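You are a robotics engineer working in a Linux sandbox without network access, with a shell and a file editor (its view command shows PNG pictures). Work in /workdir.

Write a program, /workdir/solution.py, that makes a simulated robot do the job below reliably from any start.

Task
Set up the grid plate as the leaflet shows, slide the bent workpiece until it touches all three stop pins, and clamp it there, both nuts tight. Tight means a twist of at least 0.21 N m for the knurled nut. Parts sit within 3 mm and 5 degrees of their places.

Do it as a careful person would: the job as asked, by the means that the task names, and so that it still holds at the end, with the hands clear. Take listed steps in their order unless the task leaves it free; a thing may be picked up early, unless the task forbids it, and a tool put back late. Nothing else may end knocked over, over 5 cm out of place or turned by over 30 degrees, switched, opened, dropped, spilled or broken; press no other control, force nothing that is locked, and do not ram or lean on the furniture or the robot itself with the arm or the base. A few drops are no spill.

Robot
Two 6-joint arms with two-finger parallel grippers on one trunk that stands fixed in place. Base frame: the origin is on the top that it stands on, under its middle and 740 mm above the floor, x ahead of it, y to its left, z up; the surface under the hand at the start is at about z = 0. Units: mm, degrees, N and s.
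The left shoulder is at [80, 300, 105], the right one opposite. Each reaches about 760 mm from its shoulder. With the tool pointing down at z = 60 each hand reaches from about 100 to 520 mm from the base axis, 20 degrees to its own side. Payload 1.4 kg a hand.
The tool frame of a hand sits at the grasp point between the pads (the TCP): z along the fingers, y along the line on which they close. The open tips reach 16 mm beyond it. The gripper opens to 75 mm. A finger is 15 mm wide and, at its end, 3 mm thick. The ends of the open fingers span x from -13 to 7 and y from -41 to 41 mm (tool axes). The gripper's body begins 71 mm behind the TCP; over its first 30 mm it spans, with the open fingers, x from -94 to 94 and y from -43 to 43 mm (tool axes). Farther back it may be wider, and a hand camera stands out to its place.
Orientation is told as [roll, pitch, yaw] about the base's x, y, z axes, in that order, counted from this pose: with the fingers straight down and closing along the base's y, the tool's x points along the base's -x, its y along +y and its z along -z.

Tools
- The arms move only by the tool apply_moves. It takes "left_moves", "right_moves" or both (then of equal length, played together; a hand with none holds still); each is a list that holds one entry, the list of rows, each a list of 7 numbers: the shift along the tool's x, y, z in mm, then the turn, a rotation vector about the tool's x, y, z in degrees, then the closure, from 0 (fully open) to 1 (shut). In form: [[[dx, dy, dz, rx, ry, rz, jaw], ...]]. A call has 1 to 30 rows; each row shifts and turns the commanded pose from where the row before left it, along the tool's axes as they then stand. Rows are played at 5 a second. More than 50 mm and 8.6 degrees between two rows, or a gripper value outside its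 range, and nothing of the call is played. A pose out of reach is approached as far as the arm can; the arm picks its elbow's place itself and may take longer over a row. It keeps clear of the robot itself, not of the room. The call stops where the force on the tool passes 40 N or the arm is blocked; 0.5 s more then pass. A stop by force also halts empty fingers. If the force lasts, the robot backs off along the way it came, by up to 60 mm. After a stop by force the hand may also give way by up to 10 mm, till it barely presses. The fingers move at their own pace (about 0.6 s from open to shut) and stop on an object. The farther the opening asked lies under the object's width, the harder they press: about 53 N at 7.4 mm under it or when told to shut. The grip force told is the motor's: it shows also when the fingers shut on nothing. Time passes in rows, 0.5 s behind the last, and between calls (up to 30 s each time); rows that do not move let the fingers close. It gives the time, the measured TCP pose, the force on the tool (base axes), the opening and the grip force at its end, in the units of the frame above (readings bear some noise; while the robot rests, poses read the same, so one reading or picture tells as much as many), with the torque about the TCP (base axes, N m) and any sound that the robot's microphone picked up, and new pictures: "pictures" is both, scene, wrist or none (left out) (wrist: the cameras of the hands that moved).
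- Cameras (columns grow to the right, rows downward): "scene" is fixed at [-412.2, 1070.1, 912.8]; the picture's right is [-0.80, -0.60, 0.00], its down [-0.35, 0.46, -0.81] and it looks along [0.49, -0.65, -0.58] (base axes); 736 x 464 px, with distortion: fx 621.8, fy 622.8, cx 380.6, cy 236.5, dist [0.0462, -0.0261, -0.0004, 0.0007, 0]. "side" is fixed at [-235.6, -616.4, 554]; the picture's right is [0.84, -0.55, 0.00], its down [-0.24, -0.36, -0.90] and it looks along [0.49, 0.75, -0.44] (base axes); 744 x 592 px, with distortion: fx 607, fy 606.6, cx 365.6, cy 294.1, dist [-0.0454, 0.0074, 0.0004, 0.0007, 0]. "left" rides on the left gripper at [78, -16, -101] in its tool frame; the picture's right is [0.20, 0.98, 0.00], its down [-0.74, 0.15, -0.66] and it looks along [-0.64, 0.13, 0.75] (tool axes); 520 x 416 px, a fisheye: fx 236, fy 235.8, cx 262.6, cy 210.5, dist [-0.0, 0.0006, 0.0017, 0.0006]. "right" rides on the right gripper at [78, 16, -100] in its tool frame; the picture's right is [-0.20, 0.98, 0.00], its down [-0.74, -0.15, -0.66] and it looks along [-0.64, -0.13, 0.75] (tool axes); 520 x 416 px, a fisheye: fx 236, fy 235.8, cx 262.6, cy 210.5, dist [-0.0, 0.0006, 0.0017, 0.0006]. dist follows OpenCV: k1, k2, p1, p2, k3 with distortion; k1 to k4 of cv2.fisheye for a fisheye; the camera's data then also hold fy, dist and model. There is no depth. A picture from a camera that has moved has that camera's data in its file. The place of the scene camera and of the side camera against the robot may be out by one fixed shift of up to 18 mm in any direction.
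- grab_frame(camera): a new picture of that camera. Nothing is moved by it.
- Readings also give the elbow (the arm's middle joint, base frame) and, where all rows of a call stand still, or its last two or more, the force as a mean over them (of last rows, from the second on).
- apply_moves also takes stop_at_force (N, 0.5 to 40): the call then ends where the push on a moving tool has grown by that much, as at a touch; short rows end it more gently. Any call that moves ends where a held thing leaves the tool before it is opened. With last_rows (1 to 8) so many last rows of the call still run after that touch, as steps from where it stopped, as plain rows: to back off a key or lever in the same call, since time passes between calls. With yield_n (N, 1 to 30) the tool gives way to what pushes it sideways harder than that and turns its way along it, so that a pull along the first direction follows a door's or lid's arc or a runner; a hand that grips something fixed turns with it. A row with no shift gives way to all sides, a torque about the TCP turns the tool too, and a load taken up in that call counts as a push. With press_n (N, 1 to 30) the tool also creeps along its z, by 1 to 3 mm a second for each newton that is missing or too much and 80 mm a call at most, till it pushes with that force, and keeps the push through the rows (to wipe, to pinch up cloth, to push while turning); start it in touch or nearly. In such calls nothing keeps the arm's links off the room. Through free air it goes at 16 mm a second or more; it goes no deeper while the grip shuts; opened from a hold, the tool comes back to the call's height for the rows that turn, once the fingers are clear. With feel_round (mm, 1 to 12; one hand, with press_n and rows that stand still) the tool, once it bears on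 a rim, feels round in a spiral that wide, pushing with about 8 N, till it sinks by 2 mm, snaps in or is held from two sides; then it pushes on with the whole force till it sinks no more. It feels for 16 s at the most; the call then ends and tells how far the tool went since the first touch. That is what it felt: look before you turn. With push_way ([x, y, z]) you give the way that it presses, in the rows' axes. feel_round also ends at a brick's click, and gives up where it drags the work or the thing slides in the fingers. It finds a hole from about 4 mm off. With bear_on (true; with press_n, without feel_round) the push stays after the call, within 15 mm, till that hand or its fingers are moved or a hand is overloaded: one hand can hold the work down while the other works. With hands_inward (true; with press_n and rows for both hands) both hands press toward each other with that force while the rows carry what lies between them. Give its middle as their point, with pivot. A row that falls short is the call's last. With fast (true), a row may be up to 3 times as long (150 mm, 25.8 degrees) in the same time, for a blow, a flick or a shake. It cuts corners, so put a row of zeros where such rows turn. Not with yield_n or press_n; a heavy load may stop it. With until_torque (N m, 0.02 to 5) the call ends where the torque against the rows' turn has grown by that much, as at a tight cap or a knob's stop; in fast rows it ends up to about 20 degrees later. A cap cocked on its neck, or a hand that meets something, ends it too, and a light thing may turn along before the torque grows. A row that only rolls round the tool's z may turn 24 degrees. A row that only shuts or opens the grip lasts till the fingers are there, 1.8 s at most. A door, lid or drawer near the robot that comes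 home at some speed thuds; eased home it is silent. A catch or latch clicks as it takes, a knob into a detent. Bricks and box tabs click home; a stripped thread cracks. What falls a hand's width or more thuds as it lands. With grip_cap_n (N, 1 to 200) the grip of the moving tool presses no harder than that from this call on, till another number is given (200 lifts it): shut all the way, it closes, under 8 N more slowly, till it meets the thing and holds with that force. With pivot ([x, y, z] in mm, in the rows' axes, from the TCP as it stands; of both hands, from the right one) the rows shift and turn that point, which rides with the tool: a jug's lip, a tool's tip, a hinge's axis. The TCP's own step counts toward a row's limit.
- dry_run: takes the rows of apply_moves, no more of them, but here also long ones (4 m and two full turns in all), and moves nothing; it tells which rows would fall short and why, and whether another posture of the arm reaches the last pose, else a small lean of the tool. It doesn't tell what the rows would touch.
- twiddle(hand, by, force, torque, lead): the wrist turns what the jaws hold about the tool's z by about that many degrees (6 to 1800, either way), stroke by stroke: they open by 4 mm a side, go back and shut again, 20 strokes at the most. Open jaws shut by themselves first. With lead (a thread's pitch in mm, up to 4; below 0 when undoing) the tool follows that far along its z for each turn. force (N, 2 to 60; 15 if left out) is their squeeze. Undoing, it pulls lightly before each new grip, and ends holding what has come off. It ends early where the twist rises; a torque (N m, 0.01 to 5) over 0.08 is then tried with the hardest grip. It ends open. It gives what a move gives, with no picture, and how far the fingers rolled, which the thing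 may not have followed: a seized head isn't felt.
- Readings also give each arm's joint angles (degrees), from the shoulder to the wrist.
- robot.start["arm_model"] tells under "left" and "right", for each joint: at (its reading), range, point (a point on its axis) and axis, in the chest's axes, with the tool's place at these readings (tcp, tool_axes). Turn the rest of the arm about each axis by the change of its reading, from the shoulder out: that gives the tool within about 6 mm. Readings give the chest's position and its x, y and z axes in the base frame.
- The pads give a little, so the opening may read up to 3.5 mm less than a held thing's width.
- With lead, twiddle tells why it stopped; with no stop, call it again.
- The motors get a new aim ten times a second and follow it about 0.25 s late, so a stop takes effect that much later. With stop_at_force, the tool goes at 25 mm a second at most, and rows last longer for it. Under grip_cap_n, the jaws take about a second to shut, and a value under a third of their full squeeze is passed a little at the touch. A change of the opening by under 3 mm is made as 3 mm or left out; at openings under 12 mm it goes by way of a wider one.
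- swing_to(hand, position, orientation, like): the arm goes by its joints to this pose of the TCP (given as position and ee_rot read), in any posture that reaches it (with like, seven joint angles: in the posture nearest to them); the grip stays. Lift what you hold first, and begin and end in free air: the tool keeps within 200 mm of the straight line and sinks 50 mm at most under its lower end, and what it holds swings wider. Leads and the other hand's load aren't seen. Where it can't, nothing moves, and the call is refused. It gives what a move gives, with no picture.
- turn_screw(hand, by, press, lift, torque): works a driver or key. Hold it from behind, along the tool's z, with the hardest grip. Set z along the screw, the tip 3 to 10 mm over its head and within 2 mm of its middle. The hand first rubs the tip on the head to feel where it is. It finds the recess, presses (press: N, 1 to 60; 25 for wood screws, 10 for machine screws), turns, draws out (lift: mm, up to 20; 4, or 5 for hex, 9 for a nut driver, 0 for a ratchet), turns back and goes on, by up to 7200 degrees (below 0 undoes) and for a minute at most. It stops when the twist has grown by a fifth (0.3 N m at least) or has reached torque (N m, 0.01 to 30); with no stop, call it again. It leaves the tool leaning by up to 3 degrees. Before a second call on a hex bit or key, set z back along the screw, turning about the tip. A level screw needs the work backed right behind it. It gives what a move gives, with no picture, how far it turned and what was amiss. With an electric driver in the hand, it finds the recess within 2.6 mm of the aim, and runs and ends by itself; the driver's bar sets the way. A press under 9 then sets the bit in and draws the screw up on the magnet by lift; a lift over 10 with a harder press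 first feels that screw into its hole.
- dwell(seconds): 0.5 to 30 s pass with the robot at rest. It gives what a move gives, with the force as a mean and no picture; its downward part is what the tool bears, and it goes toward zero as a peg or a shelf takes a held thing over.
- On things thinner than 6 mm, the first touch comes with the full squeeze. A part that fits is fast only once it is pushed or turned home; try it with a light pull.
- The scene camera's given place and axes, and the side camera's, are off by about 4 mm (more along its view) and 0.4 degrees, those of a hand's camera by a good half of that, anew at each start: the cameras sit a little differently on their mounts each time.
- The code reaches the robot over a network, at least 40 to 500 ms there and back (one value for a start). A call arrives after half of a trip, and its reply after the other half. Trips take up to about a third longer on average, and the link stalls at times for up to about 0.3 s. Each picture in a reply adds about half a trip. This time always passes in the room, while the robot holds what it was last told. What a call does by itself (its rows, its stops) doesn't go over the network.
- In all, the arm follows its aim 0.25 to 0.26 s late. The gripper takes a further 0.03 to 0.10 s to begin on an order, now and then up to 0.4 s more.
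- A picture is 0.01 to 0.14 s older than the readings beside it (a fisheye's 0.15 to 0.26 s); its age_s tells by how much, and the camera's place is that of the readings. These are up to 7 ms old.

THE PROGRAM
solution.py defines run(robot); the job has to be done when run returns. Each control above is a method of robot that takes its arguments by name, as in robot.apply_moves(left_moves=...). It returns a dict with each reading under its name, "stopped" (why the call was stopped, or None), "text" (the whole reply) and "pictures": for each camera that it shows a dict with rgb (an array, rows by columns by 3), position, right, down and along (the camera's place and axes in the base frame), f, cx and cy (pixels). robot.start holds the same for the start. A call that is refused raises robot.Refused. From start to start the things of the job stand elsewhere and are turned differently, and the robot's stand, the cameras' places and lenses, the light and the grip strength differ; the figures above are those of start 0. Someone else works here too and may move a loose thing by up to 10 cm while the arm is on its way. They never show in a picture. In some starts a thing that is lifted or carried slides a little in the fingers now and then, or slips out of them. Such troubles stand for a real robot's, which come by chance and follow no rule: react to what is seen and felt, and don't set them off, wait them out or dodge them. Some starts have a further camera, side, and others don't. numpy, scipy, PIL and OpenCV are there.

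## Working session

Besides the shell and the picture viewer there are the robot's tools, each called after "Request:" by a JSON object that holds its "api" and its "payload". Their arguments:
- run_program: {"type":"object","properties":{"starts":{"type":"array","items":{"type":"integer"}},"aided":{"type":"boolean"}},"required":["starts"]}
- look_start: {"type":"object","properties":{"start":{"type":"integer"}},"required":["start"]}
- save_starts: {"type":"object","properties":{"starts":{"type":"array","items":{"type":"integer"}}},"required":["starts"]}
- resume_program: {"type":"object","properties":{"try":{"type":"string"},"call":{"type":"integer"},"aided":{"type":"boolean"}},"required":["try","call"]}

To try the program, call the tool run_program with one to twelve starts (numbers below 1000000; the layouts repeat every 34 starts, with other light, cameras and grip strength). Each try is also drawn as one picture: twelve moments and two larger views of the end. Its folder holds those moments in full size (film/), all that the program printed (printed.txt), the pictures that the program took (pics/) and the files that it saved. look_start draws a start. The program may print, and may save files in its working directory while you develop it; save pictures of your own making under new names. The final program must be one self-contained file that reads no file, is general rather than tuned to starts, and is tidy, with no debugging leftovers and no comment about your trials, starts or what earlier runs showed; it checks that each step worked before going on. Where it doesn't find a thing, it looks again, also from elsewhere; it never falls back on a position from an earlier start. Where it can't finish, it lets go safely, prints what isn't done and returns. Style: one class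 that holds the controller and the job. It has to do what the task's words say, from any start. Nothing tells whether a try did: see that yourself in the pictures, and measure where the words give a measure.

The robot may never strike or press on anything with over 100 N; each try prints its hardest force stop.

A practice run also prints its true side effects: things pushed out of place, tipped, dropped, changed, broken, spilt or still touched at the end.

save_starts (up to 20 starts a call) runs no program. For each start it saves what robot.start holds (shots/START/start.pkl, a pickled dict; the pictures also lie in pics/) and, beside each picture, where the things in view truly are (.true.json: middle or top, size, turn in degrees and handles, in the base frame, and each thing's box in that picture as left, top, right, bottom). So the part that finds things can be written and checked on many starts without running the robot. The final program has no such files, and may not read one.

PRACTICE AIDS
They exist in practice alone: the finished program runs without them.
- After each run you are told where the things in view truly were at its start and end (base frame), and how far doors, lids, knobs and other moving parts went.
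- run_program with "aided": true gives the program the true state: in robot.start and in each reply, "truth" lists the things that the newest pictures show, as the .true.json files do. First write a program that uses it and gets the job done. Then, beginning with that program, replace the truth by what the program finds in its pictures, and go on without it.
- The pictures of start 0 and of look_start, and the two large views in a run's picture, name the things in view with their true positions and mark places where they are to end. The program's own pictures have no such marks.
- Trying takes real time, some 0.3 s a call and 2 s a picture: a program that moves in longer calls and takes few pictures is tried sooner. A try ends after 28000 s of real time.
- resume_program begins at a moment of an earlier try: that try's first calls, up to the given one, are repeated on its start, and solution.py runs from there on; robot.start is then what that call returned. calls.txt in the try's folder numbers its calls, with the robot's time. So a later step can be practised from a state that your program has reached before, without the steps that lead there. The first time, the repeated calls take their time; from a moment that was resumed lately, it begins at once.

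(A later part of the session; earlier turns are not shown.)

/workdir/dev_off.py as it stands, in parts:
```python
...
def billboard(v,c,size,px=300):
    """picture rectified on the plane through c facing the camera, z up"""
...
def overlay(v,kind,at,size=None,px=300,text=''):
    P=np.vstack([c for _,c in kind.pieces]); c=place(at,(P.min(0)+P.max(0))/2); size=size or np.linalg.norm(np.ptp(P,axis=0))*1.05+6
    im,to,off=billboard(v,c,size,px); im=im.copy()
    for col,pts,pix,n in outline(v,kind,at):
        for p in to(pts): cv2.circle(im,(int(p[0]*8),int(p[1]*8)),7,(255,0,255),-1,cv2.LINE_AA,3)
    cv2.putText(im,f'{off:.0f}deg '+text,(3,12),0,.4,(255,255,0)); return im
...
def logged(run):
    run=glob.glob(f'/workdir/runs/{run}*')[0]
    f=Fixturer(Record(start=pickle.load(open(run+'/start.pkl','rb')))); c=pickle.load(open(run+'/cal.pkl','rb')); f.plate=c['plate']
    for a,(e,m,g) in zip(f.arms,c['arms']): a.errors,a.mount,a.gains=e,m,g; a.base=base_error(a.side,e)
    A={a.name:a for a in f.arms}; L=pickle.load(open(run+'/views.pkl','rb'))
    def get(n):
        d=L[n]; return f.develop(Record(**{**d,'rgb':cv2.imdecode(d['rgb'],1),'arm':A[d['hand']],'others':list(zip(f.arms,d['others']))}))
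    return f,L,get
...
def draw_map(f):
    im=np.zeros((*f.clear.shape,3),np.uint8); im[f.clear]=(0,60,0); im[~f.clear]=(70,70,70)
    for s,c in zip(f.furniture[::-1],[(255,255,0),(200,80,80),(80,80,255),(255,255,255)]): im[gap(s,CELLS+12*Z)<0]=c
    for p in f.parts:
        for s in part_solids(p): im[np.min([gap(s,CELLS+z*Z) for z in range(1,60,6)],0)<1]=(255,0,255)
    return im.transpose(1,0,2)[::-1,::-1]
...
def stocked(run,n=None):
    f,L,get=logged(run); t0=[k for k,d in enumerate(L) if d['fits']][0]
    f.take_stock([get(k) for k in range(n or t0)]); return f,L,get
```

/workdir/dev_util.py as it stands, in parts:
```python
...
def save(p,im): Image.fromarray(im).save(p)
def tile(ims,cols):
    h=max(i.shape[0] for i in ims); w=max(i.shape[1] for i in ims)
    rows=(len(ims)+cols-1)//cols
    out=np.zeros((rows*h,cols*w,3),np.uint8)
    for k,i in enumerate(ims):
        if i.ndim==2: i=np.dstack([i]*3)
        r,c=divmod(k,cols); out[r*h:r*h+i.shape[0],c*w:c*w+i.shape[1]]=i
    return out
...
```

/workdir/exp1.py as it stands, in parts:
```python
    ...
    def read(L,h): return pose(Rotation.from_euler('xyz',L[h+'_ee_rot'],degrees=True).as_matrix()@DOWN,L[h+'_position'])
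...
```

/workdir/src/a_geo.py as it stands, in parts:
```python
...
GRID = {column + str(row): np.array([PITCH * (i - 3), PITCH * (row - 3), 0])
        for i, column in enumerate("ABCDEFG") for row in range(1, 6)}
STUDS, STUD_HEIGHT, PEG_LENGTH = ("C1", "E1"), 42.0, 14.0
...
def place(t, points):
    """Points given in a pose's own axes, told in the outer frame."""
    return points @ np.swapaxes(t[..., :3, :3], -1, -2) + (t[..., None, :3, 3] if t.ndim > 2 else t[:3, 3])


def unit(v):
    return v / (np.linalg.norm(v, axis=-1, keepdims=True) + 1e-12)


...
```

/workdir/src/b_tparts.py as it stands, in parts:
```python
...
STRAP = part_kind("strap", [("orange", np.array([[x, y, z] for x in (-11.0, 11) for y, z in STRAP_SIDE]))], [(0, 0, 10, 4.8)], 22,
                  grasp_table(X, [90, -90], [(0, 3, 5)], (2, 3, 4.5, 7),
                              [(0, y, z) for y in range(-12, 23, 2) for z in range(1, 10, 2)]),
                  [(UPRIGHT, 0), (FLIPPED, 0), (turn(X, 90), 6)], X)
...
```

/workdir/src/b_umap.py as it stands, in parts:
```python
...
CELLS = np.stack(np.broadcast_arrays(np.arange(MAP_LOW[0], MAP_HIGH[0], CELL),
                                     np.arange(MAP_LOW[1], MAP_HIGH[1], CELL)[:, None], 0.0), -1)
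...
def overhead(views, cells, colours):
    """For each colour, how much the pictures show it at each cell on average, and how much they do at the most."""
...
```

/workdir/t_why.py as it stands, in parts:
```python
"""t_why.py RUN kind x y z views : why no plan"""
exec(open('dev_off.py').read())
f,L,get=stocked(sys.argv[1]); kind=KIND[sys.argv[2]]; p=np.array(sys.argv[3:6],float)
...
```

View /workdir/tmp/a.png

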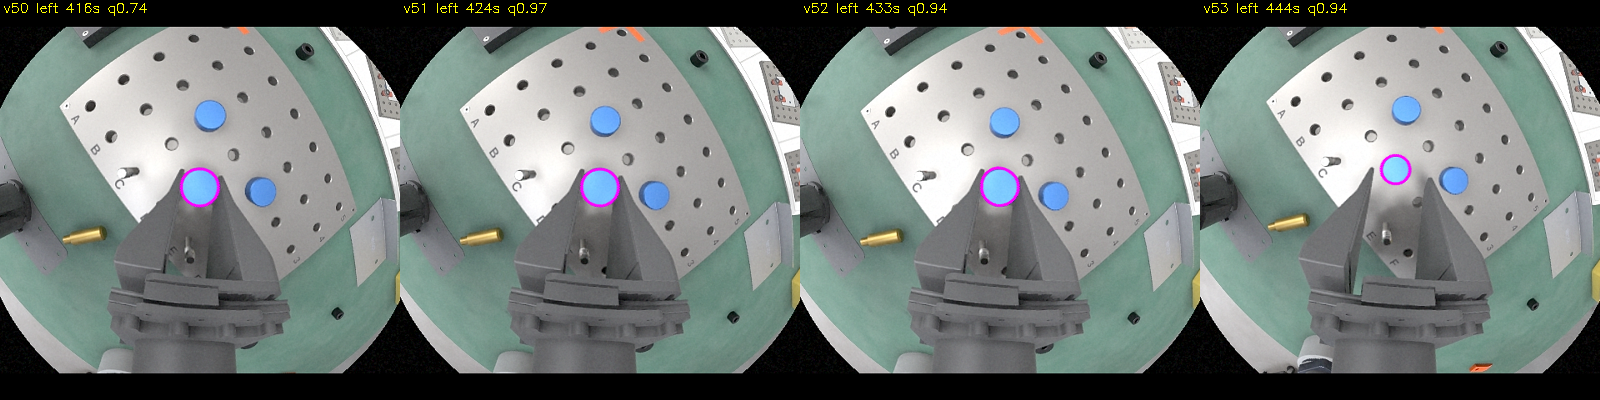

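```bash
cd /workdir && grep -h -A1 "out of reach" runs/019_start*/log.txt | sed 's/hand out of reach, approached as far as the arm can//; s/joints allow.*//; s/  */ /g' | cut -c1-170 | grep -v "^--" | head -32; grep -h " plate \[" runs/019*/log.txt; python - <<'E'
exec(open('dev_off.py').read())
f,L,get=stocked('019_start1'); m=draw_map(f); m=cv2.resize(m,None,fx=2,fy=2,interpolation=0)
V=[get(k) for k in range(20)]; mean,most=overhead(V,CELLS+5*Z,('mat','black'))
T=lambda a: cv2.resize(np.repeat((255*a).astype(np.uint8).T[::-1,::-1,None],3,2),None,fx=2,fy=2,interpolation=0)
save('tmp/a.png',np.hstack([m[:,:500],T(most['mat'])[:,:500],T(mean['black'])[:,:500]]))
E
```

```text
1098s #560 apply_moves | left : row 4 (row 4: the arm would meet the robot's body; short by 3.0 mm and 1.0 degrees) left 
1099s #560 glide [ 1.3 0.4 17.3] F [-0.4 -0.3 3.8] w 17.0
1099s #561 apply_moves | left : row 1, 2 (row 1: the arm would meet the robot's body; short by 0.0 mm and 0.0 degrees) left 
1112s #561 SEAT sleeve tilt 17 off 0,0 A: sunk -2.3 lat [1.3 0.4] F [-0.4 -0.3 3.8] t 6 | B: sunk -2.2 lat [1.1 0.4] F [-0.1 -0.1 3.1] t 12 w 17.0
1115s #566 apply_moves | left : row 4 (row 4: the arm would meet the robot's body; short by 4.0 mm and 1.0 degrees) left 
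1117s #566 glide [ 0.1 0.3 17.1] F [0.2 0.6 2.3] w 17.0
1117s #567 apply_moves | left : row 1, 2 (row 1: the arm would meet the robot's body; short by 0.0 mm and 0.0 degrees) left 
1129s #567 SEAT sleeve tilt 17 off 0,0 A: sunk -2.1 lat [0. 0.2] F [0.2 0.6 2.3] t 3 | B: sunk -2.0 lat [-0.2 0.3] F [ 0.1 -0.1 2.3] t 13 w 17.0
1133s #572 apply_moves | left : row 1 (row 1: the arm would meet the robot's body; short by 3.0 mm and 1.0 degrees) left 
1136s #575 settle False [0.6 0.2 1.5]
1136s #576 apply_moves | left : row 2 (row 2: the arm would meet the robot's body; short by 3.0 mm and 1.0 degrees) left 
1137s #576 glide [ 0.5 0.2 19.4] F [ 0.8 -1.3 1.7] w 17.0
1137s #577 apply_moves | left : row 1, 2 (row 1: the arm would meet the robot's body; short by 0.0 mm and 0.0 degrees) left 
1150s #577 SEAT sleeve tilt 18 off 0,0 A: sunk -4.4 lat [0.4 0.2] F [ 0.8 -1.3 1.7] t 6 | B: sunk -3.8 lat [-0.2 0.2] F [ 0. -0.7 1.3] t 12 w 17.0
1152s #581 apply_moves | left : row 3 (row 3: the arm would meet the robot's body; short by 3.0 mm and 0.0 degrees) left 
1158s #581 glide [-0.8 -0. 69.9] F [-0.2 0.4 1.2] w 17.0
467s #227 apply_moves | left : row 1 (row 1: joint 4 at its end (1 is at the shoulder); short by 13.0 mm and 3.0 degrees) left 
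468s #228 apply_moves | left : row 1 (row 1: joint 4 at its end (1 is at the shoulder); short by 15.0 mm and 3.0 degrees) left 
468s #229 apply_moves | left : row 1 (row 1: joint 4 at its end (1 is at the shoulder); short by 14.0 mm and 3.0 degrees) left 
469s #229 settle False [ -0.1 -1.6 -13.1]
469s #229 glide out of reach [-0.1 -1.6 4.9] F [-3.4 7.9 -7.9] w 14.8
469s #229 SEAT pin tilt 5 off 0,0 A: sunk 9.2 lat [ 2.4 -5.1] F [-3.4 7.9 -7.9] t 5
471s #231 apply_moves | left : row 2 (row 2: joint 4 at its end (1 is at the shoulder); short by 5.0 mm and 0.0 degrees) left 
472s #231 glide [-22.7 38.9 -14.2] F [-2. 5.9 -3.9] w 14.8
472s #231 glide out of reach [-23.5 37.3 -10.2] F [-2. 5.9 -3.9] w 14.8
472s #232 fit v49 pin q=0.93 [ 2.5 -0.3 -1. 0.8 9.2 0.1 0.2] at [283.5 -99.5 63.6]
1238s #634 apply_moves | right : row 11 (row 11: the arm would meet the other arm; short by 6.0 mm and 2.0 degrees) right 
1241s #634 GO FAILED right [ 84.6 57. -53.5 -6.7 -29.1 96.5] [ 84.6 54.1 -49.9 -8.3 -28.6 94.9]
1241s #635 apply_moves | right : row 2 (row 2: the arm would meet the other arm; short by 4.0 mm and 1.0 degrees) right 
1243s #636 fit v118 strap q=0.87 [-1.1 -0.5 -0.3 0.8 0.8 0.4 0.1] at [242. 185.8 90.4]
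1248s #641 apply_moves | right : row 1 (row 1: the arm would meet the other arm; short by 5.0 mm and 1.0 degrees) right 
1249s #641 settle False [ 1.5 -1.4 -5.5]
150s #56 plate [308.  279.5  22. ] -89.75399012095863 [9, 7] 1 1 46cpu
133s #50 plate [307.5 130.8  22. ] -90.23426859211871 [9, 9] 1 1 42cpu
132s #51 plate [308.5 181.5  22. ] -91.36734227539549 [9, 6] 1 1 47cpu
126s #48 plate [ 373.8 -148.6   22. ] -44.939139753438404 [6, 9] 1 1 40cpu
123s #48 plate [ 308.2 -220.8   22. ] -89.95063766535203 [6, 9] 1 1 33cpu
140s #50 plate [307.2 230.3  22. ] -89.69832016883294 [9, 7] 1 1 41cpu
```

View /workdir/tmp/a.png

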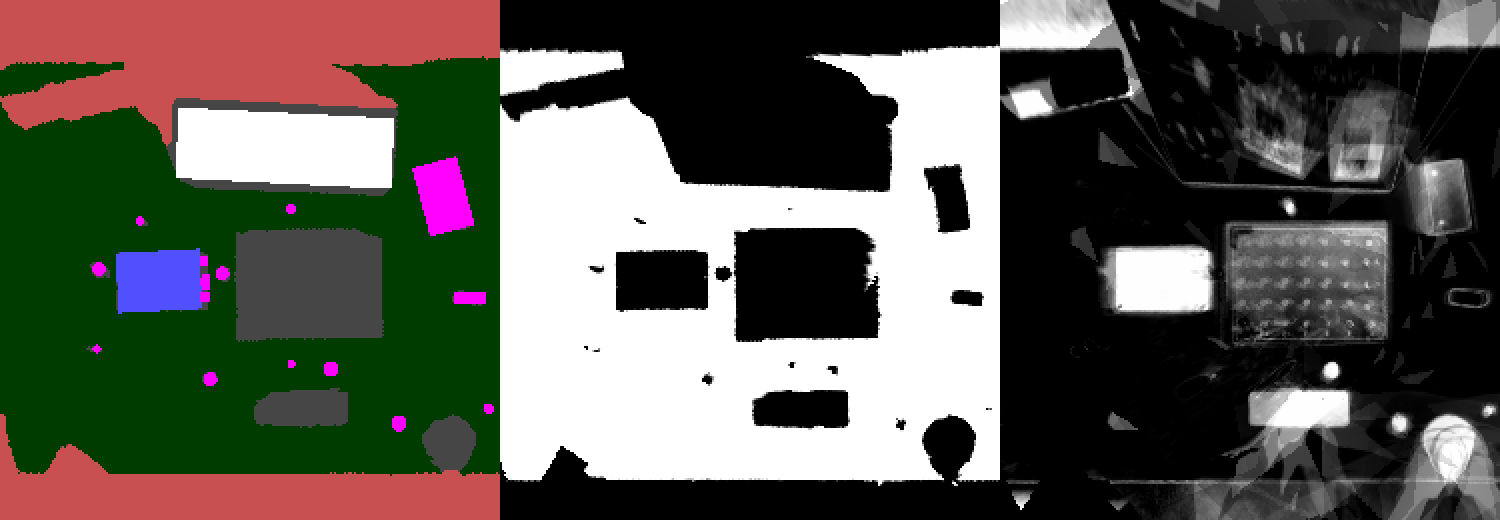

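```bash
cd /workdir && grep "fit v.*strap" runs/019_start6/log.txt | cut -c1-100 | awk 'NR%3==0' | head -8; python - <<'E'
exec(open('dev_off.py').read())
f,L,get=logged('019_start6'); ims=[]
C=[]
for n,d in enumerate(L):
    if d['fits'] and d['fits'][-1][0] in('pad','pin'):
        cam=d['fits'][-1][4]
        for s in STUDS:
            p=place(f.plate,GRID[s]+34*Z); w=p-cam[:3,3]; C.append((np.linalg.norm(w)+200*max(0,-unit(w)[2]-.6),n,s)) if unit(w)@cam[:3,2]>.7 else 0
for _,n,s in sorted(C)[:3]:
    v=get(n); ims.append(billboard(v,place(f.plate,GRID[s]+30*Z),36)[0])
S=[n for n,d in enumerate(L) if d['fits'] and d['fits'][-1][0]=='strap']
for n in (S[2],S[-8],S[-7]):
    v=get(n); _,_,at,q,v.camera=L[n]['fits'][-1]; ims.append(overlay(v,STRAP,at,text=str(n)))
save('tmp/a.png',tile(ims,6))
E
```

```text
925s #430   fit v87 strap q=0.90 [ 1.8 -1.7  0.5 -0.4 -0.1 -0.2 -0.1] at [201.   -1.2   4.2]
959s #453   fit v90 strap q=1.00 [ 0.  -0.  -0.1  0.   0.1 -0.1  0.1] at [242.4 269.5  86.5]
986s #473   fit v93 strap q=1.00 [ 0.  -0.  -0.   0.   0.1  0.1  0.1] at [242.2 270.1  87.3]
1016s #494   fit v96 strap q=1.00 [-0.1  0.   0.1 -0.1 -0.1 -0.1  0.1] at [243.9 269.4  86.6]
1043s #514   fit v99 strap q=0.98 [-0.  -0.  -0.1  0.1  0.1  0.1  0.1] at [244.8 269.5  86.2]
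1092s #536   fit v103 strap q=1.00 [-0.8  0.4  0.3 -1.1 -0.9  0.4  0.1] at [248.5 192.1  83.6]
1128s #562   fit v106 strap q=1.00 [-0.1  0.   0.2 -0.  -0.1 -0.1  0.2] at [245.1 189.3  86.7]
1151s #578   fit v109 strap q=1.00 [-0.2 -0.   0.2 -0.1 -0.   0.   0.1] at [245.2 189.4  86.2]
```

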